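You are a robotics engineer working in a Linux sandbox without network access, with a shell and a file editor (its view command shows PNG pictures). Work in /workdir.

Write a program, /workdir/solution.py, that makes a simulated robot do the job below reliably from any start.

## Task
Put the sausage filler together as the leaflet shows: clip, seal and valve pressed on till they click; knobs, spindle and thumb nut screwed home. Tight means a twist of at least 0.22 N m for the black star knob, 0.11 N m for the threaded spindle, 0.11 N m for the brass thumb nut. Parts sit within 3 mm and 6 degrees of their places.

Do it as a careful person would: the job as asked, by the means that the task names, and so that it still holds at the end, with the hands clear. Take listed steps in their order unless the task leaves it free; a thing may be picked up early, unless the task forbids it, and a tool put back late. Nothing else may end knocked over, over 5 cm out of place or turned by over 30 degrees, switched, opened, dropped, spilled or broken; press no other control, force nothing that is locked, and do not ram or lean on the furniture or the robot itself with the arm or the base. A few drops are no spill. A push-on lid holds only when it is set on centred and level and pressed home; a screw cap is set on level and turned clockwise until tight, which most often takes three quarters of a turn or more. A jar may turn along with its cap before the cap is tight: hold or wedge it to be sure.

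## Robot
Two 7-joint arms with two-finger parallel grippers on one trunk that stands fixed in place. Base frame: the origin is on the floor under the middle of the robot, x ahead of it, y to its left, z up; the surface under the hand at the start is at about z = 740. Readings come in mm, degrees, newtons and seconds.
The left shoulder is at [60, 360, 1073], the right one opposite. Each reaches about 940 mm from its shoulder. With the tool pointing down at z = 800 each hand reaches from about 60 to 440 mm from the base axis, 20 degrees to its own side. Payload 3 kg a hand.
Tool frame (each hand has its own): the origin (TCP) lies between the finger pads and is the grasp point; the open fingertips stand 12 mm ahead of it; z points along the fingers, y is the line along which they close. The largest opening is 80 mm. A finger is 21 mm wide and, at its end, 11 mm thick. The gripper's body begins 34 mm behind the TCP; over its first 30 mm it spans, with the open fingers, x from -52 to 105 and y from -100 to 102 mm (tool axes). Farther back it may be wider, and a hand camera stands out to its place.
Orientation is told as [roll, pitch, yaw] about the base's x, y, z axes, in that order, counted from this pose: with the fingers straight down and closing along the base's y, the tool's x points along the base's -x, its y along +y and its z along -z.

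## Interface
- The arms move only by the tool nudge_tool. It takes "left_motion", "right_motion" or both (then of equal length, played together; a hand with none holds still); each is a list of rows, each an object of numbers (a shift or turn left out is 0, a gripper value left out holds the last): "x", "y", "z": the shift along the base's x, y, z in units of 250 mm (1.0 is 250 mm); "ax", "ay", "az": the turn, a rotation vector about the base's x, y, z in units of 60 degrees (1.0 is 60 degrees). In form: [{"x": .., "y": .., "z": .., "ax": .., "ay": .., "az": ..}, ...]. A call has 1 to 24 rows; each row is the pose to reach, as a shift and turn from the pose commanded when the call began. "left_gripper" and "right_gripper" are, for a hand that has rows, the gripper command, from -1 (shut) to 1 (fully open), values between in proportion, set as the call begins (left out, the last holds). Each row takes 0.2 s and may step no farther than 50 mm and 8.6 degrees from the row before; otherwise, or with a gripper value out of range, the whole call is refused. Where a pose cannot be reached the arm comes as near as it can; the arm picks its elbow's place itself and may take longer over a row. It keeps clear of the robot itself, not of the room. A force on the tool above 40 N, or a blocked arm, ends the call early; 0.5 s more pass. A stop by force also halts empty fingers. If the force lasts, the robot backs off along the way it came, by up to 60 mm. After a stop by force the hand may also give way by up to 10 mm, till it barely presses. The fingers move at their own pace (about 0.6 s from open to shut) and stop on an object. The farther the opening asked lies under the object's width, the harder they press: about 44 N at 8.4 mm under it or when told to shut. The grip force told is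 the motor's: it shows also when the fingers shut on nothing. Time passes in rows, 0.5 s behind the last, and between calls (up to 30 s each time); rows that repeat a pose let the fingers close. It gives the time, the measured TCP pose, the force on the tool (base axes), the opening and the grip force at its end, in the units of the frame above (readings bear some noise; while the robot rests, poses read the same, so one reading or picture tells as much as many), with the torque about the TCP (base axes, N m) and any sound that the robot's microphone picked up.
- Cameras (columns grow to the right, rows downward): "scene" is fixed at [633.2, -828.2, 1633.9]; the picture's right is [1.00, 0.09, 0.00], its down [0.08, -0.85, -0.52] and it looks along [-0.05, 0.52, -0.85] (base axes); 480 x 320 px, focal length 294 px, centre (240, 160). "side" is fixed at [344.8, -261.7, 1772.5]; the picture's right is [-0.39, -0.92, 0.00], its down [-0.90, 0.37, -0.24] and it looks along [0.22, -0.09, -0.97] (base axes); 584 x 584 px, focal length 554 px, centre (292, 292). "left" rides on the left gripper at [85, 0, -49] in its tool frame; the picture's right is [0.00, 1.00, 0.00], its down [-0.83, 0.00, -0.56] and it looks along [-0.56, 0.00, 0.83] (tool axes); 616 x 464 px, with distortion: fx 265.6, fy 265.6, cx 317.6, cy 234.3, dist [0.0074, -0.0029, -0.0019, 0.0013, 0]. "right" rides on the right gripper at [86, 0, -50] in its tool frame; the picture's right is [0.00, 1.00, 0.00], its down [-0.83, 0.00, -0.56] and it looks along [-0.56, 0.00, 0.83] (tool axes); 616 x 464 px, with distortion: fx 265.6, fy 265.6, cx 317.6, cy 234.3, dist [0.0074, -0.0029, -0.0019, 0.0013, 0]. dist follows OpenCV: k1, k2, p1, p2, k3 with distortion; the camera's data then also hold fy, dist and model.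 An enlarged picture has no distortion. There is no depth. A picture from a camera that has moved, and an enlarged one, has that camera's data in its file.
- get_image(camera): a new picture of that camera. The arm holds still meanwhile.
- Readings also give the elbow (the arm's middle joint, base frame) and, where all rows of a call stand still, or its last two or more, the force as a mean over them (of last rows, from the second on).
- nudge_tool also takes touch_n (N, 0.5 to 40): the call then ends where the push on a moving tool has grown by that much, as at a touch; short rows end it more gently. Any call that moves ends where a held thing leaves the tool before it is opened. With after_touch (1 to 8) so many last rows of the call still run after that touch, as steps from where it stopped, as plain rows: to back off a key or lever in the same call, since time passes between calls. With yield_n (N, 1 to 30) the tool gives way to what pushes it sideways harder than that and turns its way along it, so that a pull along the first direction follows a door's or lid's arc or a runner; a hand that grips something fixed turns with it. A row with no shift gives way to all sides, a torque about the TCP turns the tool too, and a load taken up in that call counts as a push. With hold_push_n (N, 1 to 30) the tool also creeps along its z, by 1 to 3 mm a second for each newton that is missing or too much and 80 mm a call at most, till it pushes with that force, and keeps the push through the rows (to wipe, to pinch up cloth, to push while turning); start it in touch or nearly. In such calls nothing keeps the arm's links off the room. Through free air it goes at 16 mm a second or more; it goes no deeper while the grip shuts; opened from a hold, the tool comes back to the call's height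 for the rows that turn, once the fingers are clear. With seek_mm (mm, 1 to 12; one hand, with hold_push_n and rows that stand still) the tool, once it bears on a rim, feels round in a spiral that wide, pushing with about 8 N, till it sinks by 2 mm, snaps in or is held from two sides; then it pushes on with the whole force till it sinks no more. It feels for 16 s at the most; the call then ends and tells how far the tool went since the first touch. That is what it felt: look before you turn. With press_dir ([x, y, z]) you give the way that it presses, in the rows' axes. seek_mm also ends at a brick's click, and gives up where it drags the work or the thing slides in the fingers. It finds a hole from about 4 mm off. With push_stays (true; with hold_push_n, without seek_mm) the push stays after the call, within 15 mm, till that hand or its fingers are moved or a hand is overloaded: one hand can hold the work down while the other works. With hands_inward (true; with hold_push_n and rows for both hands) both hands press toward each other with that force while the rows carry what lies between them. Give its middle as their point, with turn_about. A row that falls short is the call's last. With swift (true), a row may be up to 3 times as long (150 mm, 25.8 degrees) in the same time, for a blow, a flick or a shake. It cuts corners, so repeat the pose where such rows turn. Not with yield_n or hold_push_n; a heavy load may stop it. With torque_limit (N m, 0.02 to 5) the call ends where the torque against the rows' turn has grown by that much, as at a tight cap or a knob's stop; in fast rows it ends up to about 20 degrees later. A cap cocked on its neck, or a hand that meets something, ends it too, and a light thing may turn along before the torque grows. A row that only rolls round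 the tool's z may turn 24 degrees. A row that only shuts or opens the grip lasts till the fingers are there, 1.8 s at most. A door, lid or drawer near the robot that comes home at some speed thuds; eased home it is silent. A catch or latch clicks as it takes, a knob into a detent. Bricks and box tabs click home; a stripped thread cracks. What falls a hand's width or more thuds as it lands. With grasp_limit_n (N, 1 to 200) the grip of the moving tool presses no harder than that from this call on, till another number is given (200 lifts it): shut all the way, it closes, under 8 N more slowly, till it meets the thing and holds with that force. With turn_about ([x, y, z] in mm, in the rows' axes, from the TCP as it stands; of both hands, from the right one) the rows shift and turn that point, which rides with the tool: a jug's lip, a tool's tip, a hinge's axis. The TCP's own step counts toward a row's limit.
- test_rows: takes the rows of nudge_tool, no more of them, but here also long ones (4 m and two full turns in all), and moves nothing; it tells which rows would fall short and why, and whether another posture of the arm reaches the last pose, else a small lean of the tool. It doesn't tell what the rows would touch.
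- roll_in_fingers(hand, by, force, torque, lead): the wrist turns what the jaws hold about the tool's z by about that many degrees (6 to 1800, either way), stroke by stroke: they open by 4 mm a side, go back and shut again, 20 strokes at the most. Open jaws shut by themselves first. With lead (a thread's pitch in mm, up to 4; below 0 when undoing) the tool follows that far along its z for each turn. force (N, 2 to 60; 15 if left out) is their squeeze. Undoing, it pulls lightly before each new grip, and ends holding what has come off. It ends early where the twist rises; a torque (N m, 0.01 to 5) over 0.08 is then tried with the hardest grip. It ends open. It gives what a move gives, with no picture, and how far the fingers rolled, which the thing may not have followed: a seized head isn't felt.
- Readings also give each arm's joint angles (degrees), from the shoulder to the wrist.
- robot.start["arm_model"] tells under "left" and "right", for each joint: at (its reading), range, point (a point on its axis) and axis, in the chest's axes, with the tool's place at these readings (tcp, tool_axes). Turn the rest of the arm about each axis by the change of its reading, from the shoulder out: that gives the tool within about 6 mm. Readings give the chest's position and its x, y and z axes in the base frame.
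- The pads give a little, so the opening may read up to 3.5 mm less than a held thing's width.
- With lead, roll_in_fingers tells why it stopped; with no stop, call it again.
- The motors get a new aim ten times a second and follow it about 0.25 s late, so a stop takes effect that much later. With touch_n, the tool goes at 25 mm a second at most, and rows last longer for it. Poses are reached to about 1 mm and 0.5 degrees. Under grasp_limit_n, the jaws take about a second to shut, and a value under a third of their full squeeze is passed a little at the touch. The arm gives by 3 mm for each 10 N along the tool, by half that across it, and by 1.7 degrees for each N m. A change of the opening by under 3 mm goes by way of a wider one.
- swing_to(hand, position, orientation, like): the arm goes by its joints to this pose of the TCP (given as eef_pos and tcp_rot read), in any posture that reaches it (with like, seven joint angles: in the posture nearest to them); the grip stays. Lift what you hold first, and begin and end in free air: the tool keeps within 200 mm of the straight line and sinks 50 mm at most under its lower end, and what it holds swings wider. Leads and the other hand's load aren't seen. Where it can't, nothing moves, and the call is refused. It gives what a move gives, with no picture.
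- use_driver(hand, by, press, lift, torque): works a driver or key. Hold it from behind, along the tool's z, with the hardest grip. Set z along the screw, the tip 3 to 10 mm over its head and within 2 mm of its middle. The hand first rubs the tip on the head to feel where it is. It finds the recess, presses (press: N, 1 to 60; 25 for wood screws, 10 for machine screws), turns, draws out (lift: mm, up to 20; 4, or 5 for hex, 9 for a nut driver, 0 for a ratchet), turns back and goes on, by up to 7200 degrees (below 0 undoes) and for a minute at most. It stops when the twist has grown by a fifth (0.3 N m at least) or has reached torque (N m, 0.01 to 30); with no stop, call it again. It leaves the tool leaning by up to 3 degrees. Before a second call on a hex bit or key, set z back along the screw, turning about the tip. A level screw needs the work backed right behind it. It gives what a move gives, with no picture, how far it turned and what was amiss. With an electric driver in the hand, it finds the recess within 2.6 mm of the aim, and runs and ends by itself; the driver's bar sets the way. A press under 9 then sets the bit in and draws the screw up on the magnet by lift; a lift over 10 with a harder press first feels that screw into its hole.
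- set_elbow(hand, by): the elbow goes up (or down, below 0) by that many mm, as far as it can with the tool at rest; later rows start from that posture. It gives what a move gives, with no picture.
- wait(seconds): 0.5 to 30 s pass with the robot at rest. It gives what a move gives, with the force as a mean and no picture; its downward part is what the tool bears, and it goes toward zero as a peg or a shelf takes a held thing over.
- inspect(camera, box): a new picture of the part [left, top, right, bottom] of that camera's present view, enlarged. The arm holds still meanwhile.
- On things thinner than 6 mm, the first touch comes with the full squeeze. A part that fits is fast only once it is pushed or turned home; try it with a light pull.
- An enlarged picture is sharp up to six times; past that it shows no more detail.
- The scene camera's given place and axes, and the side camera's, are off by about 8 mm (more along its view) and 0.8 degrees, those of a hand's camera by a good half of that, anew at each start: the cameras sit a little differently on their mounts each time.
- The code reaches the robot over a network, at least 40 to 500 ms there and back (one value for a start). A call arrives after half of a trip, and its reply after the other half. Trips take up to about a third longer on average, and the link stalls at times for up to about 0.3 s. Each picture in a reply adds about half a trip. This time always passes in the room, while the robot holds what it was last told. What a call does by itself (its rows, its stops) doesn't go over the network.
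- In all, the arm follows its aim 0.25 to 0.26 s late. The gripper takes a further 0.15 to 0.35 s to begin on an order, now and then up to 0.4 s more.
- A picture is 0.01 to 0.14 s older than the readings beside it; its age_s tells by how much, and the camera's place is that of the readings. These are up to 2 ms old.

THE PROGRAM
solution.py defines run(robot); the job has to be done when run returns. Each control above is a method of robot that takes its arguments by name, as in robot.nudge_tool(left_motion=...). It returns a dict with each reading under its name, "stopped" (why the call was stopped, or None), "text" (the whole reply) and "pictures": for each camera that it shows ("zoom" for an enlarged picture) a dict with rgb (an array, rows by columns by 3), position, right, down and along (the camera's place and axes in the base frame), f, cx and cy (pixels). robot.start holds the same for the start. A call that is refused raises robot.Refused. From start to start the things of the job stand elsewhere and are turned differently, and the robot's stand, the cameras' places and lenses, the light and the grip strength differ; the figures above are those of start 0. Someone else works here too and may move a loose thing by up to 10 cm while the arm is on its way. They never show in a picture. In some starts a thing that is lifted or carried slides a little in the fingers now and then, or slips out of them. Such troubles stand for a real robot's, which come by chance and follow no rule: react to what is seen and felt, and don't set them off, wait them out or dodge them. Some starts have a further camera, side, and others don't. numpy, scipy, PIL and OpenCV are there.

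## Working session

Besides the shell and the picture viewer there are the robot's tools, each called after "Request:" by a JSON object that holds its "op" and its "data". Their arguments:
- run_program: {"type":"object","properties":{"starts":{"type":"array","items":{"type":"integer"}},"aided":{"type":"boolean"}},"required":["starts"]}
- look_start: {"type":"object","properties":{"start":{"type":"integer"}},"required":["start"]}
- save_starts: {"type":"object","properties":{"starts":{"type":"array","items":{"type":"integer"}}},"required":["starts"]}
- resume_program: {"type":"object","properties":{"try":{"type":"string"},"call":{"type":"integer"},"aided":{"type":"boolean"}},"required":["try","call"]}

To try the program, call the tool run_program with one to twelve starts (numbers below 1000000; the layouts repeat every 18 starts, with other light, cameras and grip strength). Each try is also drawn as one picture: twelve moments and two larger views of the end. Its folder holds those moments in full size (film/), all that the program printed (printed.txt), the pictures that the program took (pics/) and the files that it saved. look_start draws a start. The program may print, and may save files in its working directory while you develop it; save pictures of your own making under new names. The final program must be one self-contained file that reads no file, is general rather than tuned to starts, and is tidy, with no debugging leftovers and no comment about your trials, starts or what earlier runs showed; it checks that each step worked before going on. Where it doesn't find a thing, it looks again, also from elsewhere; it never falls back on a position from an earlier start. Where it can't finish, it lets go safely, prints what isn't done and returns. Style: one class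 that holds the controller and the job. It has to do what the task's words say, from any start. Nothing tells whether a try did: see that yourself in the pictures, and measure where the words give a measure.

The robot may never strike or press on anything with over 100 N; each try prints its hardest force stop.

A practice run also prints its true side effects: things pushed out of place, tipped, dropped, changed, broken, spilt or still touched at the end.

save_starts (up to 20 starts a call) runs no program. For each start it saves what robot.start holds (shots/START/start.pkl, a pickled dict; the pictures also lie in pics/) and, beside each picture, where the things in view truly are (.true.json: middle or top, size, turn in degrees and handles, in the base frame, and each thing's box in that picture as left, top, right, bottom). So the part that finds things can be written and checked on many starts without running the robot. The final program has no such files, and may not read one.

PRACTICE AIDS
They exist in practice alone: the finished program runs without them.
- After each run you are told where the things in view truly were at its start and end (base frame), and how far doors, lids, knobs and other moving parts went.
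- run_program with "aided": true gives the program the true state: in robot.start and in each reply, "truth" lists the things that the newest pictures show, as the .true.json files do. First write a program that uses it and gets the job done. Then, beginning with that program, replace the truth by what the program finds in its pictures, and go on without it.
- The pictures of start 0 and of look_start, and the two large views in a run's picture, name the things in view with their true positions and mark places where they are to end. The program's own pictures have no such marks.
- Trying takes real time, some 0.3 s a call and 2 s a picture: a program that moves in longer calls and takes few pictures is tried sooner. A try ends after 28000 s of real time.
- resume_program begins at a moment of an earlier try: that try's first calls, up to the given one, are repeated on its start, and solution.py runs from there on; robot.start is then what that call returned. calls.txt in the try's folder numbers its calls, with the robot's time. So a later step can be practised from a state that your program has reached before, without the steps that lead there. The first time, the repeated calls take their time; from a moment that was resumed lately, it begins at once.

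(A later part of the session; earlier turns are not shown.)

```bash
cd /workdir && ls && wc -l src/*.py job.py && cat build.sh && cat dev.py && cat ed.py
```

```text
__pycache__
a.txt
b.txt
build.sh
corr.pkl
data.py
dev.py
devlib.py
dims.py
dry.py
dump.py
ed.py
exp.py
h.png
handov.py
job.py
last.sh
lay.py
lay0.pkl
lay1.pkl
lay10.pkl
lay11.pkl
lay12.pkl
lay13.pkl
lay14.pkl
lay15.pkl
lay16.pkl
lay17.pkl
lay2.pkl
lay3.pkl
lay4.pkl
lay5.pkl
lay6.pkl
lay7.pkl
lay8.pkl
lay9.pkl
m.png
m1.png
m2.png
m3.png
m4.png
map.py
mk.py
mk2.py
mont.py
ov
pics
rep.py
runs
sec.sh
shots
sol_full.py
sol_survey.py
solution.py
sq.sh
src
src_v1
src_v2
src_v3
start0
t1.py
t2.py
t3.py
t4.py
t5.py
t6.py
t7.py
t_base.py
t_cal.py
t_cal2.py
t_grip.py
t_he.py
t_pad.py
t_rep.py
tune.py
vis.py
   155 src/a_geometry.py
    43 src/b_shapes.py
    89 src/c_parts.py
   211 src/d_vision.py
   172 src/e_finding.py
   137 src/f_planning.py
   508 src/g_job.py
   163 src/h_plans.py
   385 src/i_handling.py
  1863 job.py
  3726 total
cd /workdir && cat src/[a-z]_*.py > job.py
import pickle,time,os,re,traceback
import job
from job import *
from data import KEY,OFF,draw
np.set_printoptions(precision=1,suppress=True,linewidth=200)
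STD=('stops so far','time','left_','right_','chest','left joints','right joints')
def short(t):
    t=' | '.join(l for l in t.split('\n') if not l.startswith(STD))
    t=re.sub(r'\(\w+ hand\): the force on the tool changed by as much as was asked[^|]*','TOUCH',t)
    return re.sub(r'; the commanded pose[^|]*','',t)
class Dev(FillerJob):
    def __init__(s,robot,state=None):
        s.n=0; s.k=0; s.truth=[]; s.t0=time.time()
        if state:
            s.__dict__.update(pickle.load(open(state,'rb'))); s.robot=robot
        else: FillerJob.__init__(s,robot)
    def say(s,*a): print(f'[{s.n} {s.now["time"]:.0f}s]',*a,flush=True,file=open('log.txt','a'))
    def dump(s,tag):
        d={k:v for k,v in s.__dict__.items() if k not in('robot','view')}; d['now']={k:v for k,v in s.now.items() if k!='pictures'}
        pickle.dump(d,open(f'state_{s.n}_{tag.replace(" ","")}.pkl','wb'))
    def call(s,control,**a):
        s.n+=1
        r=FillerJob.call(s,control,**a)
        if control=='inspect':
            s.truth=r.get('truth') or []
            s.__dict__.setdefault('alltruth',{}).update({(t['name'],round(t['centre'][1]/40) if 'star' in t['name'] else 0):t for t in s.truth})
        elif short(r['text']) and not (control=='test_rows' and 'fall short' not in r['text']):
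            s.say('   ',control.replace('nudge_tool',''),s.reading[:3,3],'w',s.width,'F',s.force,{k:v for k,v in a.items() if 'motion' not in k and k!='press_dir'},short(r['text'])[:230])
        return r
    def track(s,aim,doubt):
        print(s.n,s.arm.hand,*np.round(np.r_[(s.reading-aim)[:3,3],gap(aim,s.tool),angle_between(aim,s.tool),np.trace(doubt),np.trace(s.arm.doubt)],2),int(bool(s.now['stopped'])),file=open('track.txt','a'))
        FillerJob.track(s,aim,doubt)
    def look(s,*a):
        s.view=FillerJob.look(s,*a); s.view.n=s.n
        print(s.n,s.arm.hand,*np.round(s.view.pose[:3].ravel(),5),file=open('views.txt','a')); return s.view
    def error(s,name,T,truth=None):
        k=name.split()[0]; c=apply(T,-np.array(OFF[k]))
        ts=[t for t in (s.truth if truth is None else truth) if KEY.get(t['name'])==k]
        if not ts: return ''
        t=min(ts,key=lambda t:norm(c-t['centre'])); rep=PARTS[name].repeat
        yaw=bearing(-T[:3,2]) if k=='nozzle' else yaw_of(T)
        rep=360 if k=='nozzle' else rep
        return f"err {c-t['centre']} yaw {(yaw-t['yaw']+rep/2)%rep-rep/2 if rep else 0:.1f} tilt {tilt_of(T):.1f}/{t['tilt']}"
    def note(s,tag,name,T,views,bodies=None,more=''):
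        s.k+=1; s.say(f'  #{s.k}',tag,name,T[:3,3],f'q{LAST[0]:.2f}',s.error(name,T),more)
        others=s.bodies(s.at) if s.held and s.held.name==name else s.occluders([name] if bodies is None else s.family('base'))
        im=np.hstack([cv2.resize(draw(v,bodies or [(PARTS[name].shape,T)],others),(616,464)) for v in views])
        cv2.imwrite(f'o{s.k:03d}_{tag}_{name.replace(" ","")}.jpg',im[...,::-1])
    def measure(s,name):
        try: FillerJob.measure(s,name)
        finally: s.note('measure',name,s.at[name],[s.view])
    def check_load(s,views,*a):
        g=s.held.grip; r=FillerJob.check_load(s,views,*a); d=inv(s.held.grip)@g
        s.note('load'+str(len(views)),s.held.name,s.load,views,more=f'slid {d[:3,3]} {turn_of(d)}'); return r
    def check_filler(s,views,*a):
        b=s.at['base']
        try: FillerJob.check_filler(s,views,*a)
        finally: s.note('filler','base',s.at['base'],views[-1:],s.bodies(s.family('base')),f"moved {(s.at['base']-b)[:2,3]} {yaw_of(s.at['base']@inv(b)):.1f}")
    def observe(s,name,T):
        v=FillerJob.observe(s,name,T)
        if v: s.note('side','base',s.at['base'],v[1:],s.bodies(s.family('base')),f"cam {v[0].pose[:3,3]} {(v[0].pose-s.arms['left'].tool@s.arms['left'].mount)[:3,3]}")
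        else: s.say('  NO SIDE VIEW',s.watching,LAST[0])
        return v
    def inspect_seat(s,name):
        r=None
        try: r=FillerJob.inspect_seat(s,name); return r
        finally: s.note('review',name,s.at[name],REFIT[0],more=f'off {r and round(r,1)}')
    def push_home(s):
        r=FillerJob.push_home(s); s.say('  push',r,'clicked'*s.clicked,(inv(s.seat_of(s.held.name))@s.load)[:3,3]); return r
    def true_knob(s,g):
        r=FillerJob.true_knob(s,g); s.say('knob?',g[:2,3],r is not None,LAST[:2]); return r
    def calibrate(s,name):
        FillerJob.calibrate(s,name); s.say('calibrated',s.arm.mount[:3,3],'table',round(s.table,1),LAST[0],s.error(name,s.at[name]))
    def survey(s):
        FillerJob.survey(s)
        for n in s.at: s.say('   ',n,s.at[n][:3,3],s.error(n,s.at[n],list(s.alltruth.values())))
        s.dump('survey')
    def mount(s,name,*a):
        s.dump(name); s.say('=====',name,f'real {time.time()-s.t0:.0f}s'); return FillerJob.mount(s,name,*a)
    def pick(s,name,grip):
        T=s.at[name]@grip.pose; s.say('pick',name,s.arm.hand,f'w{grip.width} twist {twist(s.arm,T):.0f} lean {lean_of(T):.0f}'); return FillerJob.pick(s,name,grip)
    def set_down(s,T): s.say('set down',T[:3,3]); return FillerJob.set_down(s,T)
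    def pivot_base(s,side,path): s.say('pivot',side,path[-1][:2,3],round(yaw_of(path[-1]))); return FillerJob.pivot_base(s,side,path)
    def search_table(s,name,*a): s.say('SEARCH',name); return FillerJob.search_table(s,name,*a)
    def attempt(s,step,*a):
        def logged(*a):
            try: return step(*a)
            except RuntimeError as e:
                s.say('!!!!! TROUBLE',e); s.dump('trouble'); raise
        return FillerJob.attempt(s,logged,*a)
    def recover(s):
        try: FillerJob.recover(s)
        except RuntimeError as e: s.say('!!!!! IN RECOVERY',e); raise
LAST=[0,0]; REFIT=[None]
_fit,_refit=job.fit,job.refit
def fit(*a,**k):
    r=_fit(*a,**k); LAST[:]=[round(float(r.quality),2),LAST[0]]; return r
def refit(views,*a):
    REFIT[0]=views; r=_refit(views,*a); LAST[0]=r.quality; return r
job.fit,job.refit=fit,refit
"""small edit helpers"""
F={k[0].upper():'/workdir/src/'+k for k in __import__('os').listdir('/workdir/src')}
F['dev']='/workdir/dev.py'
def sub(k, old, new):
    s=open(F[k]).read(); assert s.count(old)==1, (k, s.count(old), old[:70]); open(F[k],'w').write(s.replace(old,new))
def between(k,a,b,new):
    s=open(F[k]).read(); assert s.count(a)==1,(k,s.count(a),a); i=s.index(a); j=s.index(b,i+1) if b else len(s); open(F[k],'w').write(s[:i]+new+s[j:])
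```

```bash
cd /workdir && cat src/a_geometry.py src/b_shapes.py src/c_parts.py
```

```text
"""Puts the sausage filler together in the order of its leaflet.

Every part is found by fitting its known shape to pictures of the hand cameras.  Lengths are in mm and
angles in degrees; a pose is a 4 x 4 matrix in the robot's base frame unless said otherwise.
"""
import heapq
import itertools
from contextlib import contextmanager
from types import SimpleNamespace as Record

import cv2
import numpy as np
from numpy.linalg import inv, norm
from scipy.spatial.transform import Rotation

cv2.setNumThreads(1)


# ---------------------------------------------------------------------------------------------- poses

def pose(place=(0, 0, 0), turn=(0, 0, 0)):
    T = np.eye(4)
    T[:3, :3] = Rotation.from_rotvec(turn, degrees=True).as_matrix()
    T[:3, 3] = place
    return T


def shift(x=0.0, y=0.0, z=0.0):
    T = np.eye(4)
    T[:3, 3] = x, y, z
    return T


def spin(angle):
    return pose(turn=(0, 0, angle))


def pitch(angle):
    return pose(turn=(0, angle, 0))


def apply(T, points):
    return np.asarray(points, float) @ T[:3, :3].T + T[:3, 3]


def turn_of(T):
    return Rotation.from_matrix(T[:3, :3]).as_rotvec(degrees=True)


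def wrap(angle):
    return (angle + 180) % 360 - 180


def yaw_of(T):
    """The share of a pose's rotation that goes about z."""
    return np.degrees(np.arctan2(T[1, 0] - T[0, 1], T[0, 0] + T[1, 1]))


def tilt_of(T):
    return np.degrees(np.arccos(np.clip(T[2, 2], -1, 1)))


def bearing(vector):
    return np.degrees(np.arctan2(vector[1], vector[0]))


def gap(A, B):
    return norm(A[:3, 3] - B[:3, 3])


def angle_between(A, B):
    return norm(turn_of(A @ inv(B)))


def lattice(*axes):
    return np.stack(np.meshgrid(*axes, indexing="ij"), -1).reshape(-1, len(axes)).astype(float)


def span(low, high, step):
    return np.linspace(low, high, int(np.ceil((high - low) / step)) + 1)


UP = np.array([0.0, 0.0, 1.0])
DOWN = pitch(180)  # the tool with its fingers straight down


# --------------------------------------------------------------------------------------------- shapes

def loft(rings, closed=False):
    """A skin over rings of points, each counter-clockwise, listed from the bottom up the outside."""
    rings = np.asarray(rings, float)
    count, n, _ = rings.shape
    vertices, faces = rings.reshape(-1, 3), []
    j = np.arange(n)
    k = (j + 1) % n
    for i in range(count if closed else count - 1):
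        a, b = i * n, (i + 1) % count * n
        faces += [np.c_[a + j, a + k, b + k], np.c_[a + j, b + k, b + j]]
    if not closed:
        vertices = np.vstack([vertices, rings[0].mean(0), rings[-1].mean(0)])
        top, hub = (count - 1) * n, np.full(n, count * n)
        faces += [np.c_[k, j, hub], np.c_[top + j, top + k, hub + 1]]
    return vertices, np.vstack(faces)


def lathe(profile, at=np.eye(4), closed=False, lobes=0.0):
    """A turned piece from its (radius, height) profile; lobes is the relative depth of six dents."""
    n = 36 if lobes or max(r for r, _ in profile) > 20 else 20
    a = np.arange(n) * 2 * np.pi / n
    scale = (1 + 3.3 / n ** 2) * (1 - lobes * (1 + np.cos(6 * a)) / 2)
    rings = [np.c_[r * scale * np.cos(a), r * scale * np.sin(a), np.full(n, z)] for r, z in profile]
    vertices, faces = loft(rings, closed)
    return apply(at, vertices), faces


def rod(radius, low, high, at=np.eye(4), bevel=0.0):
    top = [(radius, high - bevel), (radius - bevel, high)] if bevel else [(radius, high)]
    return lathe([(radius, low)] + top, at)


def tube(outer, inner, low, high, at=np.eye(4)):
    return lathe([(outer, low), (outer, high), (inner, high), (inner, low)], at, closed=True)


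def oblong(xs, ys, z):
    (x0, x1), (y0, y1) = sorted(xs), sorted(ys)
    return [(x0, y0, z), (x1, y0, z), (x1, y1, z), (x0, y1, z)]


def square(half, z):
    return oblong((-half, half), (-half, half), z)


def box(xs, ys, zs):
    return loft([oblong(xs, ys, z) for z in zs])


def solid(*pieces):
    """A rigid shape made of closed pieces, with its faces, its edges and a cloud of points on them."""
    starts = np.cumsum([0] + [len(v) for v, _ in pieces])
    vertices = np.vstack([v for v, _ in pieces])
    faces = np.vstack([f + start for (_, f), start in zip(pieces, starts)])
    corners = vertices[faces]
    normals = np.cross(corners[:, 1] - corners[:, 0], corners[:, 2] - corners[:, 0])
    normals /= norm(normals, axis=1, keepdims=True).clip(1e-12)
    halves = np.sort(np.concatenate([faces[:, [0, 1]], faces[:, [1, 2]], faces[:, [2, 0]]]), axis=1)
    order = np.lexsort(halves.T)
    edges, sides = halves[order[::2]], (order % len(faces)).reshape(-1, 2)
    cloud = np.vstack([np.linspace(a, b, int(norm(b - a) / 6) + 2) for a, b in vertices[edges]])
    cloud = cloud[np.unique(np.round(cloud / 6), axis=0, return_index=True)[1]]
    bend = (normals[sides[:, 0]] * normals[sides[:, 1]]).sum(1)
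    real = bend < 0.99999
    return Record(pieces=[v for v, _ in pieces], vertices=vertices, faces=faces, normals=normals, cloud=cloud,
                  levels=(normals * corners[:, 0]).sum(1), edges=edges[real], sides=sides[real],
                  sharp=bend[real] < 0.5)


OUTLET = pose((0, 0, 21.5), (90, 0, 0))  # the barrel's outlet, with z pointing out of it
FLANGE = 66.0                            # from the barrel's axis to the face of its flange
POST = 75.0                              # from the base's middle to each post
HOLE = 22.5                              # from the piston's axis to the valve's hole
SIDES = (1, -1)
CRANK_ARM = (loft([square(12, 0), square(12, 13.5), square(5.4, 13.5), square(5.4, 0)], closed=True),
             box((12, 76), (-8, 8), (0, 6)))
CRANK_HANDLE = lathe([(6.5, 6), (9.7, 18), (9.7, 43.5), (8.2, 45)], shift(66))
PLATE = loft([oblong((cut - 100, 100 - cut), (cut - 51, 62 - cut), z)
              for cut, z in ((1.6, 6.5), (0, 8.1), (0, 18.4), (1.6, 20))])
RING = loft([apply(spin(angle), [(41.7, 0, 19), (41.7, 0, 28), (48.2, 0, 28), (48.2, 0, 19)])
             for angle in span(-55, 235, 12)])

SHAPES = dict(
    base=solid(PLATE, RING, *[rod(6.9, 20, 134.3, shift(s * POST)) for s in SIDES],
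               *[rod(3.9, 134.3, 157.8, shift(s * POST), 0.7) for s in SIDES],
               *[box((s * 14.6, s * 20.7), (-49.6, -43.2), (20, 48)) for s in SIDES]),
    barrel=solid(lathe([(40.5, 0), (40.5, 100), (37.7, 100), (37.7, 70)]), rod(13.2, 37, 61.8, OUTLET),
                 lathe([(16.8, 61.8), (16.8, FLANGE), (10.8, FLANGE), (10.8, 61.9)], OUTLET)),
    nozzle=solid(lathe([(8.7, -23), (10.2, -21), (10.2, 0)]), rod(16.8, 0, 5), lathe([(11.4, 5), (7.9, 80)])),
    clip=solid(box((-18.9, 18.9), (-9, 9), (32, 48)),
               *[box((s * 14, s * 18.9), (t * 5.8, t * 9), (0, 32)) for s in SIDES for t in SIDES]),
    piston=solid(rod(36.7, 0, 6), rod(30.7, 6, 15, bevel=1.2), rod(11, 15, 40, bevel=0.5),
                 rod(3.1, 14.9, 15.1, shift(HOLE))),
    seal=solid(tube(36.7, 31.2, 0, 9)),
    valve=solid(rod(3, 0, 8), rod(6, 8, 30, bevel=0.6)),
    bridge=solid(tube(16.7, 6.5, 0, 14), *[tube(13.3, 4.6, 0, 14, shift(s * POST)) for s in SIDES],
                 *[box((s * 12, s * 67), (-10.3, 10.3), (0, 13.98)) for s in SIDES]),
    knob=solid(rod(8.5, 0, 12), lathe([(16.1, 12), (17.6, 13.5), (17.6, 24.5), (16.1, 26)], lobes=0.107)),
    spindle=solid(rod(6, 0, 79), rod(11.8, 79, 95.3), loft([square(5, 95.3), square(5, 103), square(3.5, 106)]),
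                  rod(3, 106, 117.5, bevel=0.6)),
    crank=solid(*CRANK_ARM, CRANK_HANDLE),
    nut=solid(rod(8.3, 0, 13), rod(12, 13, 22, bevel=1.2)),
    block=solid(box((-25, 25), (-48, 48), (0, 34))))
LOOK_ALIKE = solid((SHAPES["knob"].vertices * (0.935, 0.935, 1), SHAPES["knob"].faces))  # another kit's knob

FINGER = solid(box((-10, 10), (-0.3, 16.5), (-7, 12)),
               loft([oblong((-12, 12), ys, z) for ys, z in (((8, 38), -45), ((17, 30), -25), ((7, 17.5), -7))]))
PALM = solid(loft([oblong((-half, half), (-104, 104), z) for half, z in ((34, -100), (34, -52), (22, -35))]),
             rod(55, -260, -100))
CAMERA = (85.5, 0, -49.5)  # its place in the tool's frame


# ---------------------------------------------------------------------------------------------- parts

def part(shape, colours, parent=None, seat=None, **more):
    """What the job knows of a part.

    colours: the shapes by whose colour it is found.  parent, seat: its place in the leaflet.
    repeat: the turn about its z that leaves it looking the same, 0 if any does.  entry, stop: how far from
    its seat it first meets the filler and how far from it a light push leaves it; play: how much farther
    that may seem; press: the push in N that takes it home from there.  mark: the point that tells its turn.
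    upright: it is seated with the tool straight down.  sag: how far it tips in its seat while it is loose.
    """
    colours = [(colours, SHAPES[shape])] if isinstance(colours, str) else colours
    usual = dict(repeat=360, rest=np.eye(4), stop=0, play=3.5, press=0, clicks=False, thread=None, mark=None,
                 upright=False, sag=0)
    return Record(shape=SHAPES[shape], colours=colours, parent=parent, seat=seat, **{**usual, **more})


def grips(frame, turns, width, opening, leans=(0, 12, -12, 24, -24, 35, -35), low=False, **more):
    """The tool's poses on a part, with the jaws' width on it, their opening before and their release after.

    low: the part is so flat that a leaning tool must stand higher, to keep its fingertips off the table.
    handicap: how much worse it is than the usual grip.  seats: it is firm enough to seat the part.
    """
    usual = dict(width=width, opening=opening, release=width + 11, handicap=0, seats=True)
    lifts = [low * (-apply(pitch(abs(lean)), (10.5, 0, -12))[2] - 12) for lean in leans]
    return [Record(pose=spin(a) @ frame @ shift(z=lift) @ spin(b) @ pitch(lean) @ DOWN, **{**usual, **more})
            for lean, lift in zip(leans, lifts) for a in turns for b in (0, 180)]


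def thread(lead, limit, torque):
    """A thread's pitch, the twist in N m that ends running it down, and the twist that tightens it."""
    return Record(lead=lead, limit=limit, torque=torque)


HALF_ROUND, ALL_ROUND = range(0, 180, 15), range(0, 360, 15)
MAKESHIFT = dict(handicap=3, seats=False)
KNOB = dict(repeat=60, entry=10, stop=7, play=2.2, upright=True, thread=thread(1.25, 0.15, 0.38),
            grips=grips(shift(z=22), (30, 90, 150), 33.7, 54, release=48)
            + grips(shift(z=22), (0, 60, 120), 33, 54, (0, 15, -15, 30, -30), **MAKESHIFT))
PARTS = {
    "base": part("base", "green", grips=grips(shift(z=129), (0, 45, 90, 135), 13.4, 34, (0, -12, -22))),
    "block": part("block", "wood"),
    "barrel": part(
        "barrel", [("meat", solid(rod(36, 70, 100)))], "base", shift(z=20), entry=22, mark=(0, -60, 30),
        grips=grips(shift(0, 39.1, 91), ALL_ROUND, 3.6, 24)),
    "nozzle": part(
        "nozzle", "white", "barrel", OUTLET @ shift(z=FLANGE), repeat=0, entry=23, play=2, press=7,
        rest=shift(z=16.7) @ pitch(96.8),
        grips=grips(shift(z=35) @ pitch(-90) @ shift(z=2.8), (0,), 19.3, 42, (0, -7, 12, -20, 25, -32), True)
        + grips(shift(z=55) @ pitch(-90) @ shift(z=5), (0,), 17.5, 40, (-7, 12, -25), True, **MAKESHIFT)
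        + grips(shift(z=-12) @ pitch(-90), (0,), 20, 42, (-7, 12, -25), **MAKESHIFT)),
    "clip": part(
        "clip", "red", "barrel", shift(0, -FLANGE, 8), repeat=180, entry=31, play=0.8, press=20, clicks=True,
        grips=grips(shift(z=42), (90,), 37.4, 56, (0, 18, -18, 25, -25, 33, -33))
        + grips(shift(z=42), (0,), 17.5, 38, **MAKESHIFT)),
    "piston": part(
        "piston", "white", "barrel", shift(z=70) @ spin(-60), entry=30, mark=(HOLE, 0, 15),
        grips=grips(shift(z=34), HALF_ROUND, 20.6, 40)),
    "seal": part(
        "seal", "orange", "piston", shift(z=6), repeat=0, entry=24, stop=20, play=7, clicks=True, upright=True,
        grips=grips(shift(z=16), HALF_ROUND, 72.6, 80, (0,), release=80)
        + grips(shift(0, 34, 14), range(0, 360, 30), 5.2, 26, (0, 15, -15, 28, -28), **MAKESHIFT)),
    "valve": part(
        "valve", "blue", "piston", shift(HOLE, 0, 7), repeat=0, entry=8, play=0.8, press=20, clicks=True,
        grips=grips(shift(z=35.5), HALF_ROUND, 10.5, 28, (0, 10, -10, 18, -18, 26, -26), release=17)),
    "bridge": part(
        "bridge", "green", "base", shift(z=134), repeat=180, entry=24,
        grips=grips(shift(z=14), (0,), 32.5, 54, low=True)
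        + grips(shift(z=14), (18, -18), 32.5, 54, low=True, handicap=1)
        + grips(shift(32, 0, 14), (0, 180), 20, 42, low=True, handicap=2)
        + grips(shift(48, 0, 14), (0, 180), 20, 42, low=True, **MAKESHIFT)
        + [grip for a in (0, 25, -25)
           for grip in grips(shift(POST, 0, 14) @ spin(a), (0, 180), 26, 48, (0,), handicap=6, seats=False)]),
    "knob 1": part("knob", "black", "base", shift(POST, 0, 148), **KNOB),
    "knob 2": part("knob", "black", "base", shift(-POST, 0, 148), **KNOB),
    "spindle": part(
        "spindle", [], "base", shift(z=130), repeat=90, entry=18, stop=12, play=4.8, thread=thread(3, 0.08, 0.18),
        grips=grips(shift(z=91), HALF_ROUND, 22.7, 42, release=38)),
    "crank": part(
        "crank", [("white", solid(*CRANK_ARM)), ("black", solid(CRANK_HANDLE))], "spindle", shift(z=95.3),
        entry=23, sag=7, grips=grips(shift(z=14), (0,), 23.4, 46, low=True)
        + [grip for a in range(0, 180, 30) for grip in grips(shift(66, 0, 38) @ spin(a), (0,), 18.6, 40, **MAKESHIFT)]),
    "nut": part(
        "nut", "brass", "spindle", shift(z=108.7), repeat=0, entry=9, stop=6, play=2.2, upright=True,
        thread=thread(1, 0.08, 0.18), grips=grips(shift(z=21), HALF_ROUND, 24.1, 42, release=38))}
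STEPS = [name for name, spec in PARTS.items() if spec.parent]
IN_BLOCK = dict(valve=shift(0, -30, 26), spindle=shift(0, 22, 4))
```

```bash
cd /workdir && cat src/d_vision.py src/e_finding.py
```

```text
# --------------------------------------------------------------------------------------------- vision
# A body is a pair of a shape and its pose.  A view is a picture with its camera and the gripper's bodies.

def camera_pose(picture):
    T = shift(*picture["position"])
    T[:3, :3] = Rotation.from_matrix(np.c_[picture["right"], picture["down"], picture["along"]]).as_matrix()
    return T


def make_view(picture, camera, gripper):
    rgb = np.asarray(picture["rgb"], np.uint8)
    return Record(rgb=rgb, f=picture["f"], centre=np.array([picture["cx"], picture["cy"]], float),
                  size=np.array(rgb.shape[1::-1]), pose=camera, gripper=gripper,
                  gain=115 / max(40, float(np.percentile(rgb[::4, ::4], 60))), cache={})


def seen_from(view, camera):
    return Record(**{**vars(view), "pose": camera})


def to_pixels(view, seen):
    return seen[..., :2] / seen[..., 2:].clip(1e-3) * view.f + view.centre


def project(view, points):
    return to_pixels(view, apply(inv(view.pose), points))


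def pixels_per_mm(view, point):
    return view.f / max(apply(inv(view.pose), point)[2], 20)


def smoothed(view, blur):
    if blur not in view.cache:
        view.cache[blur] = cv2.GaussianBlur(view.rgb.astype(np.float32) * view.gain, (0, 0), blur)
    return view.cache[blur]


def sample(image, pixels, border=cv2.BORDER_REPLICATE):
    pixels = (pixels - 0.5).astype(np.float32)
    return cv2.remap(image, pixels[..., 0], pixels[..., 1], cv2.INTER_LINEAR, borderMode=border)


def front_faces(view, shape, T):
    """A body's vertices as the camera sees them, and which of its faces look toward it."""
    M = inv(view.pose) @ T
    return apply(M, shape.vertices), shape.normals @ (-M[:3, 3] @ M[:3, :3]) > shape.levels


def silhouette(view, bodies, grow=0):
    mask = np.zeros(view.rgb.shape[:2], np.uint8)
    for shape, T in bodies:
        seen, front = front_faces(view, shape, T)
        faces = shape.faces[front & (seen[shape.faces, 2].min(1) > 2)]
        for corners in (to_pixels(view, seen[faces]).clip(-9000, 9000) - 0.5).round().astype(np.int32):
            cv2.fillConvexPoly(mask, corners, 1)
    return cv2.dilate(mask, disc(grow)) > 0


def disc(radius):
    return cv2.getStructuringElement(cv2.MORPH_ELLIPSE, (2 * int(radius) + 1,) * 2)


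def hidden(view, points, bodies):
    """Which points, given in the camera's frame, lie behind one of the bodies."""
    pixels, covered = to_pixels(view, points), np.zeros(len(points), bool)
    if not len(points):
        return covered
    for shape, T in bodies:
        seen, front = front_faces(view, shape, T)
        faces = shape.faces[front & (seen[shape.faces, 2].min(1) > 2)]
        corners = to_pixels(view, seen)[faces]
        low, high = corners.min(1), corners.max(1)
        near = (high > pixels.min(0)).all(1) & (low < pixels.max(0)).all(1)
        faces, corners, low, high = faces[near], corners[near], low[near], high[near]
        u, v = pixels[:, :1], pixels[:, 1:]
        i, k = np.nonzero((u > low[:, 0]) & (u < high[:, 0]) & (v > low[:, 1]) & (v < high[:, 1]))
        spokes = corners[k] - pixels[i, None]
        a, b = spokes[:, [1, 2, 0]], spokes[:, [2, 0, 1]]
        shares = a[..., 0] * b[..., 1] - a[..., 1] * b[..., 0]
        shares /= shares.sum(1, keepdims=True) + 1e-9
        nearer = (shares / seen[faces[k], 2]).sum(1) * (points[i, 2] - 0.5) > 1
        covered[i[(shares.min(1) > 0) & nearer]] = True
    return covered


def outline(view, bodies, others=(), step=5.0):
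    """Points on the bodies' visible edges, their normals in the picture, and which are on a contour."""
    ends, contours = [], []
    for shape, T in bodies:
        seen, front = front_faces(view, shape, T)
        left, right = front[shape.sides].T
        drawn = ((left != right) | (shape.sharp & left)) & (seen[shape.edges, 2].min(1) > 10)
        ends.append(seen[shape.edges[drawn]])
        contours.append((left != right)[drawn])
    ends, contours = np.concatenate(ends), np.concatenate(contours)
    along = np.diff(to_pixels(view, ends), axis=1)[:, 0]
    lengths = norm(along, axis=1).clip(1e-6)
    run = np.cumsum(lengths.clip(max=1500))
    marks = np.arange(step / 2, run[-1] if len(run) else 0, step)
    k = np.searchsorted(run, marks)
    share = ((run[k] - marks) / lengths[k].clip(max=1500))[:, None]
    points = ends[k, 0] * share + ends[k, 1] * (1 - share)
    pixels = to_pixels(view, points)
    shown = (pixels > 4).all(1) & (pixels < view.size - 4).all(1)
    shown[shown] = ~hidden(view, points[shown], [*bodies, *others, *view.gripper])
    k = k[shown]
    return apply(view.pose, points[shown]), along[k, ::-1] * (1, -1) / lengths[k, None], contours[k]


def nearest_edges(view, pixels, normals, reach):
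    """How far along each normal the likeliest edge of the picture lies, and how strong it is."""
    steps = np.arange(-reach - 2, reach + 2.1)
    image = smoothed(view, 1.5 if reach > 8 else 1.0 if view.f > 400 else 0.6)
    profile = sample(image, pixels[:, None] + normals[:, None] * steps[:, None])
    slope = norm(profile[:, 2:] - profile[:, :-2], axis=2) / 2
    before, here, after = slope[:, :-2], slope[:, 1:-1], slope[:, 2:]
    peak = (here >= before) & (here > after)
    at = np.arange(len(pixels)), (np.sqrt(here) * peak * np.exp(-0.7 * (steps[2:-2] / reach) ** 2)).argmax(1)
    fine = 0.5 * (before[at] - after[at]) / np.minimum(before[at] - 2 * here[at] + after[at], -1e-6)
    return steps[2:-2][at[1]] + fine * peak[at], here[at] * peak[at]


def fit(views, bodies, frame, slack, reaches, others=(), camera_slack=(1e-4,) * 6):
    """Moves the bodies as one until their edges lie on those of the pictures.

    slack tells how far they are likely to be off, along and about the axes of frame.  Each of the reaches
    is one round that looks for edges within that many mm.  Gives the motion, the camera's correction, the
    share of the contour that each view bears out, on average, and how many of its points were in sight.
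    """
    stiffness = 1 / np.r_[np.maximum(slack, 1e-4), camera_slack, [0.25] * 3 * len(views)] ** 2
    x = np.zeros(len(stiffness))
    for reach in reaches:
        motion = frame @ pose(x[:3], x[3:6]) @ inv(frame)
        moved = [(shape, motion @ T) for shape, T in bodies]
        pivot = (motion @ frame)[:3, 3]
        system, pull, found = np.diag(stiffness), -stiffness * x, []
        for i, given in enumerate(views):
            own = np.arange(12 + 3 * i, 15 + 3 * i)
            view = seen_from(given, given.pose @ pose(x[6:9] + x[own], x[9:12]))
            points, normals, contour = outline(view, moved, others, 5.0 if view.f > 400 else 3.0)
            if len(points) < 5:
                continue
            seen = apply(inv(view.pose), points)
            scale = view.f / np.median(seen[:, 2])
            window = int(np.clip(reach * scale, 2, 40))
            offsets, strength = nearest_edges(view, to_pixels(view, seen), normals, window)
            a = np.c_[normals, -(normals * seen[:, :2]).sum(1) / seen[:, 2]] * view.f / seen[:, 2:]
            b = a @ view.pose[:3, :3].T
            rates = np.c_[b @ frame[:3, :3], np.radians(np.cross(points - pivot, b)) @ frame[:3, :3],
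                          -a, -np.radians(np.cross(seen, a)), -a]
            weights = np.minimum(strength / 8, 1) ** 2 / (1 + (offsets / max(window / 3, 0.8)) ** 2) ** 2
            weights *= np.where(contour, 1, 0.4) / max(1.5, 0.6 * scale) ** 2
            used = np.r_[:12, own]
            system[np.ix_(used, used)] += rates.T @ (rates * weights[:, None])
            pull[used] += rates.T @ (weights * offsets)
            found.append(((abs(offsets) < max(1.2, 0.7 * scale)) & (strength > 2.5))[contour])
        x += np.linalg.solve(system, pull)
    says = [min(len(hits), 40) for hits in found]
    quality = sum(say * hits.mean() for say, hits in zip(says, found) if say) / max(sum(says), 12)
    return Record(motion=frame @ pose(x[:3], x[3:6]) @ inv(frame), camera=pose(x[6:9], x[9:12]),
                  quality=quality, count=sum(map(len, found)))


def edge_maps(view, tolerance):
    """For eight directions, how clearly the picture has an edge across it within tolerance pixels."""
    key = "edges", tolerance
    if key not in view.cache:
        image = smoothed(view, 1.2 if view.f > 400 else 0.7)
        across, down = (cv2.Sobel(image, cv2.CV_32F, *order, scale=1 / 8) for order in ((1, 0), (0, 1)))
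        xx, xy, yy = ((p * q).sum(2) for p, q in ((across, across), (across, down), (down, down)))
        slopes = [np.sqrt(abs(xx * c * c + 2 * xy * c * s + yy * s * s))
                  for c, s in zip(np.cos(np.arange(8) * np.pi / 8), np.sin(np.arange(8) * np.pi / 8))]
        clear = [(slopes[k] - 1.5 * slopes[k - 4]).clip(0) for k in range(8)]
        view.cache[key] = np.stack([cv2.dilate((255 * c / (c + 6)).astype(np.uint8), disc(tolerance)) for c in clear])
    return view.cache[key]


def search(views, shape, poses, shifts, tolerance, others=()):
    """The pose, out of all poses with all shifts, whose edges the pictures bear out best, and its score."""
    best, best_score = poses[0], -np.inf
    for T in poses:
        scores = np.zeros(len(shifts))
        middle = apply(T, shape.cloud.mean(0))
        for view in views:
            scale = pixels_per_mm(view, middle)
            step = max(2.5, 3 * scale)
            points, normals, contour = outline(view, [(shape, T)], others, step)
            way = np.round(np.arctan2(normals[:, 1], normals[:, 0]) * 8 / np.pi).astype(int) % 8
            pixels = project(view, points) + (project(view, middle + shifts) - project(view, middle))[:, None]
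            u, v = np.moveaxis(pixels.clip(0, view.size - 1).astype(int), -1, 0)
            clear = edge_maps(view, int(np.clip(round(tolerance * scale), 1, 9)))[way, v, u]
            scores += (clear / 255 - 0.33) @ np.where(contour, 1, 0.5) * step / scale
        if scores.max() > best_score:
            best, best_score = shift(*shifts[scores.argmax()]) @ T, scores.max()
    return best, best_score


def refit(views, shape, expected, poses, shifts, frame, slack, others):
    """Fits a shape where it is expected; if that is poor, also at the best of the poses with the shifts."""
    def fitted(T):
        found = fit(views, [(shape, T)], frame, slack, (4, 3, 2, 1.2, 1, 1), others)
        return Record(pose=found.motion @ T, quality=found.quality)

    near = fitted(expected)
    if near.quality > 0.8:
        return near
    far = fitted(search(views, shape, poses, shifts, 1.5, others)[0])
    return far if far.quality > near.quality + 0.12 else near


# ------------------------------------------------------------------------------- finding on the table
# A colour is a range of log(red / green), log(blue / green) and log(brightness), each less the table's.

COLOURS = dict(table=((-0.06, -0.06, -0.2), (0.06, 0.06, 0.2)), grey=((-0.07, -0.07, -0.5), (0.07, 0.07, 0.2)),
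               white=((-0.1, -0.12, 0.2), (0.12, 0.1, 9)), black=((-0.1, -0.1, -9), (0.12, 0.12, -0.2)),
               green=((-2, -0.4, -9), (-0.15, 0.05, 9)), red=((0.55, -0.28, -9), (3, 0.2, 9)),
               orange=((0.26, -1, -9), (1.2, -0.17, 9)), brass=((-0.05, -3, -9), (0.42, -0.5, 9)),
               wood=((0.1, -0.46, -9), (0.32, -0.17, 9)), meat=((0.16, -0.16, -9), (0.55, 0.1, 9)),
               blue=((-2, 0.25, -9), (0, 3, 9)))
CELL = 2.5
XS, YS = np.arange(150, 1150, CELL), np.arange(-1000, 520, CELL)


def table_tones(view):
    """The picture in the terms of COLOURS; the table is what has the commonest hue."""
    if "tones" not in view.cache:
        r, g, b = cv2.split(np.log(cv2.GaussianBlur(view.rgb.astype(np.float32), (0, 0), 0.7) + 8))
        tones = np.dstack([r - g, b - g, (r + g + b) / 3])
        view.cache["clear"] = ~silhouette(view, view.gripper, 4)
        small, clear = tones[2::4, 2::4], view.cache["clear"][2::4, 2::4]
        counts, reds, blues = np.histogram2d(*small[clear][:, :2].T, bins=np.arange(-0.3, 0.3, 0.01))
        i, j = np.unravel_index(cv2.GaussianBlur(counts, (0, 0), 1.5).argmax(), counts.shape)
        plain = clear & (norm(small[..., :2] - (reds[i] + 0.005, blues[j] + 0.005), axis=2) < 0.045)
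        level = np.ones_like(small) * np.median(small[plain], axis=0)
        for band in (0.25, 0.2, 0.15, 0.15):
            weight = (clear & (abs(small - level) < (0.04, 0.04, band)).all(2))[..., None].astype(np.float32)
            sums = cv2.GaussianBlur(np.dstack([small * weight, weight]), (0, 0), 7)
            level = (sums[..., :3] + 0.02 * level) / (sums[..., 3:] + 0.02)
        view.cache["tones"] = tones - cv2.resize(level, tuple(view.size))
    return view.cache["tones"]


def colour_map(views, colour, height):
    """For each cell of a level plane, the share of the views that see this colour there, and their number."""
    hits, seen = np.zeros((2, len(XS), len(YS)), np.float32)
    for view in views:
        shown = cv2.inRange(table_tones(view), *COLOURS[colour]) > 0
        layers = np.dstack([shown & view.cache["clear"], view.cache["clear"]]).astype(np.float32)
        M = inv(view.pose) @ shift(XS[0], YS[0], height)
        lens = np.c_[np.eye(3)[:, :2] * view.f, [*(view.centre - 0.5), 1]]
        flat = cv2.warpPerspective(layers, lens @ (M[:3, [1, 0, 3]] * (CELL, CELL, 1)), (len(YS), len(XS)),
                                   flags=cv2.INTER_LINEAR | cv2.WARP_INVERSE_MAP)
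        hits += flat[..., 0]
        seen += flat[..., 1]
    return hits / seen.clip(1), seen


def footprint(shape, T, size, origin):
    """The cells that a body covers, on a grid of that size whose first cell lies at origin."""
    mask = np.zeros(size, np.uint8)
    cells = (apply(T, shape.vertices)[:, :2] - origin) / CELL
    for corners in cells[shape.faces][..., ::-1].round().astype(np.int32):
        cv2.fillConvexPoly(mask, corners, 1)
    return mask


def ground_of(bodies):
    """The map's cells that the bodies cover."""
    size = len(XS), len(YS)
    return np.max([np.zeros(size, np.uint8)] + [footprint(*body, size, (XS[0], YS[0])) for body in bodies], axis=0)


def sightings(views, patches, table, allowed, count):
    """The likeliest placings of coloured bodies on the table, as seen from above, with their scores."""
    clouds = [apply(T, shape.cloud) for _, shape, T in patches]
    maps = [colour_map(views, colour, table + min(0.85 * z.max(), np.percentile(z, 30) + 25))[0]
            for (colour, _, _), z in zip(patches, (cloud[:, 2] for cloud in clouds))]
    around = 0.5 * colour_map(views, "grey", table)[0] - 0.7 * maps[0]
    half = int(norm(np.vstack(clouds)[:, :2], axis=1).max() / CELL) + 8
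    best, yaws = np.full(around.shape, -9, np.float32), np.zeros(around.shape)
    for yaw in range(0, 360, 10) if np.ptp(np.ptp(clouds[0][:, :2], axis=0)) > 5 else [0]:
        masks = [footprint(shape, spin(yaw) @ T, (2 * half + 1,) * 2, -half * CELL) for _, shape, T in patches]
        ring = cv2.dilate(np.max(masks, 0), disc(6)) - cv2.dilate(np.max(masks, 0), disc(1))
        score = np.mean([cv2.filter2D(own, -1, mask / mask.sum()) for own, mask in zip(maps, masks)], 0)
        score += cv2.filter2D(around, -1, ring / ring.sum())
        yaws[score > best] = yaw
        best = np.maximum(best, score)
    best[~allowed] = -9
    found = []
    for _ in range(count):
        i, j = np.unravel_index(best.argmax(), best.shape)
        found.append((float(best[i, j]), shift(XS[i], YS[j], table) @ spin(yaws[i, j])))
        cv2.circle(best, (int(j), int(i)), max(12, half - 8), -9, -1)
    return found


def table_top(views, table):
    """The cells of the table's top, whose front edge is straight."""
    share, _ = colour_map(views, "table", table)
    sure = cv2.morphologyEx((share > 0.7).astype(np.uint8), cv2.MORPH_OPEN, disc(3))
    _, labels, stats, _ = cv2.connectedComponentsWithStats(sure)
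    largest = (labels == 1 + stats[1:, cv2.CC_STAT_AREA].argmax()).astype(np.uint8)
    columns = np.nonzero(largest.any(0))[0]
    front = largest.argmax(0)[columns]
    slope = np.median((front[80:] - front[:-80]) / (columns[80:] - columns[:-80]))
    largest[np.arange(len(XS))[:, None] < slope * np.arange(len(YS)) + np.median(front - slope * columns)] = 0
    return cv2.fillConvexPoly(np.zeros_like(sure), cv2.convexHull(cv2.findNonZero(largest)), 1) > 0


def strangers(views, bodies, table, top):
    """Points on top of whatever else is on the table.  Wide things are taken to rise like the leaflet."""
    for view in views:
        table_tones(view)
    masked = [Record(**{**vars(view), "cache": {"tones": view.cache["tones"],
                                                "clear": view.cache["clear"] & ~silhouette(view, bodies, 8)}})
              for view in views]
    share, seen = colour_map(masked, "table", table)
    taken = cv2.morphologyEx((top & (seen > 0.9) & (share < 0.4)).astype(np.uint8), cv2.MORPH_OPEN, disc(1))
    wide = cv2.morphologyEx(cv2.morphologyEx(taken, cv2.MORPH_CLOSE, disc(4)), cv2.MORPH_OPEN, disc(8))
    taken[cv2.dilate(ground_of(bodies), disc(14)) > 0] = 0
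    depth = np.cumsum(wide, axis=0, dtype=int)
    depth -= np.maximum.accumulate(depth * (wide == 0), axis=0)
    i, j = np.nonzero((taken | wide)[::3, ::3])
    return np.c_[XS[3 * i], YS[3 * j], table + np.minimum(30 + 1.4 * CELL * depth[3 * i, 3 * j], 280)]


def cells_of(points):
    """The map's cells under the points, ready to index it."""
    cells = ((np.asarray(points)[..., :2] - (XS[0], YS[0])) / CELL).round().astype(int)
    return tuple(np.moveaxis(cells.clip(0, (len(XS) - 1, len(YS) - 1)), -1, 0))


def about(point, angle):
    """The turn about the upright through a point."""
    return shift(*point) @ spin(angle) @ shift(*-np.asarray(point))


def in_sight(views, point):
    """The views that show a point, nearest first."""
    def shows(view):
        seen = apply(inv(view.pose), [point])
        return (abs(to_pixels(view, seen) - view.size / 2) < view.size / 2 - 8).all() and seen[0, 2] > 20 \
            and not hidden(view, seen, view.gripper)[0]
    return sorted(filter(shows, views), key=lambda view: norm(view.pose[:3, 3] - point))


def locate(views, shape, guess, reach, swing, others=()):
    """Fits a shape that rests on something level, within reach mm and swing degrees of the guess."""
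    points = apply(guess, shape.cloud)
    views = in_sight(views, points.mean(0))[:4]
    if not views:
        return Record(pose=guess, quality=0.0)
    step = max(1.0, reach / 8)
    angles = span(-swing, swing, np.degrees(5 * max(step, 1.5) / np.ptp(points[:, :2], axis=0).max()))
    shifts = lattice(span(-reach, reach, step), span(-reach, reach, step), [0])
    T, _ = search(views, shape, [about(points.mean(0), a) @ guess for a in angles], shifts, step, others)
    found = fit(views, [(shape, T)], shift(*T[:3, 3]), (4, 4, 0, 0, 0, min(swing, 8)),
                (3 * step, 2 * step, 2, 1.5, 1, 1), others)
    return Record(pose=found.motion @ T, quality=found.quality)


def align_camera(views, shape, guess):
    """The camera's correction and the pose of a thing that stands on the table, from views all round it."""
    middle, rates, shifts, yaws = apply(guess, (0, 0, 20)), [np.eye(5) / 15], [np.zeros(5)], []
    for view in views:
        seen = locate([view], shape, guess, 30, 5).pose
        ray = middle - view.pose[:3, 3]
        rates.append(np.c_[np.eye(2), np.c_[-np.eye(2), ray[:2] / ray[2]] @ view.pose[:3, :3]] / 2)
        shifts.append((seen - guess)[:2, 3] / 2)
        yaws.append(yaw_of(seen @ inv(guess)))
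    rates, shifts, weights = np.vstack(rates), np.concatenate(shifts), 1
    for _ in range(6):
        x = np.linalg.lstsq((rates.T * weights).T, shifts * weights, rcond=None)[0]
        weights = 1 / np.sqrt(1 + (rates @ x - shifts) ** 2)
    T, camera = shift(*x[:2]) @ guess @ spin(np.median(yaws)), shift(*x[2:])
    for reaches in ((10, 8, 6, 5, 4), (4, 3, 2, 1.5, 1.5)):
        moved = [seen_from(view, view.pose @ camera) for view in views]
        found = fit(moved, [(shape, T)], T, (8, 8, 0, 0, 0, 3), reaches, (), (4, 4, 8, 0.5, 0.5, 0.5))
        T, camera = found.motion @ T, camera @ found.camera
    return Record(pose=T, camera=camera, quality=found.quality)
```

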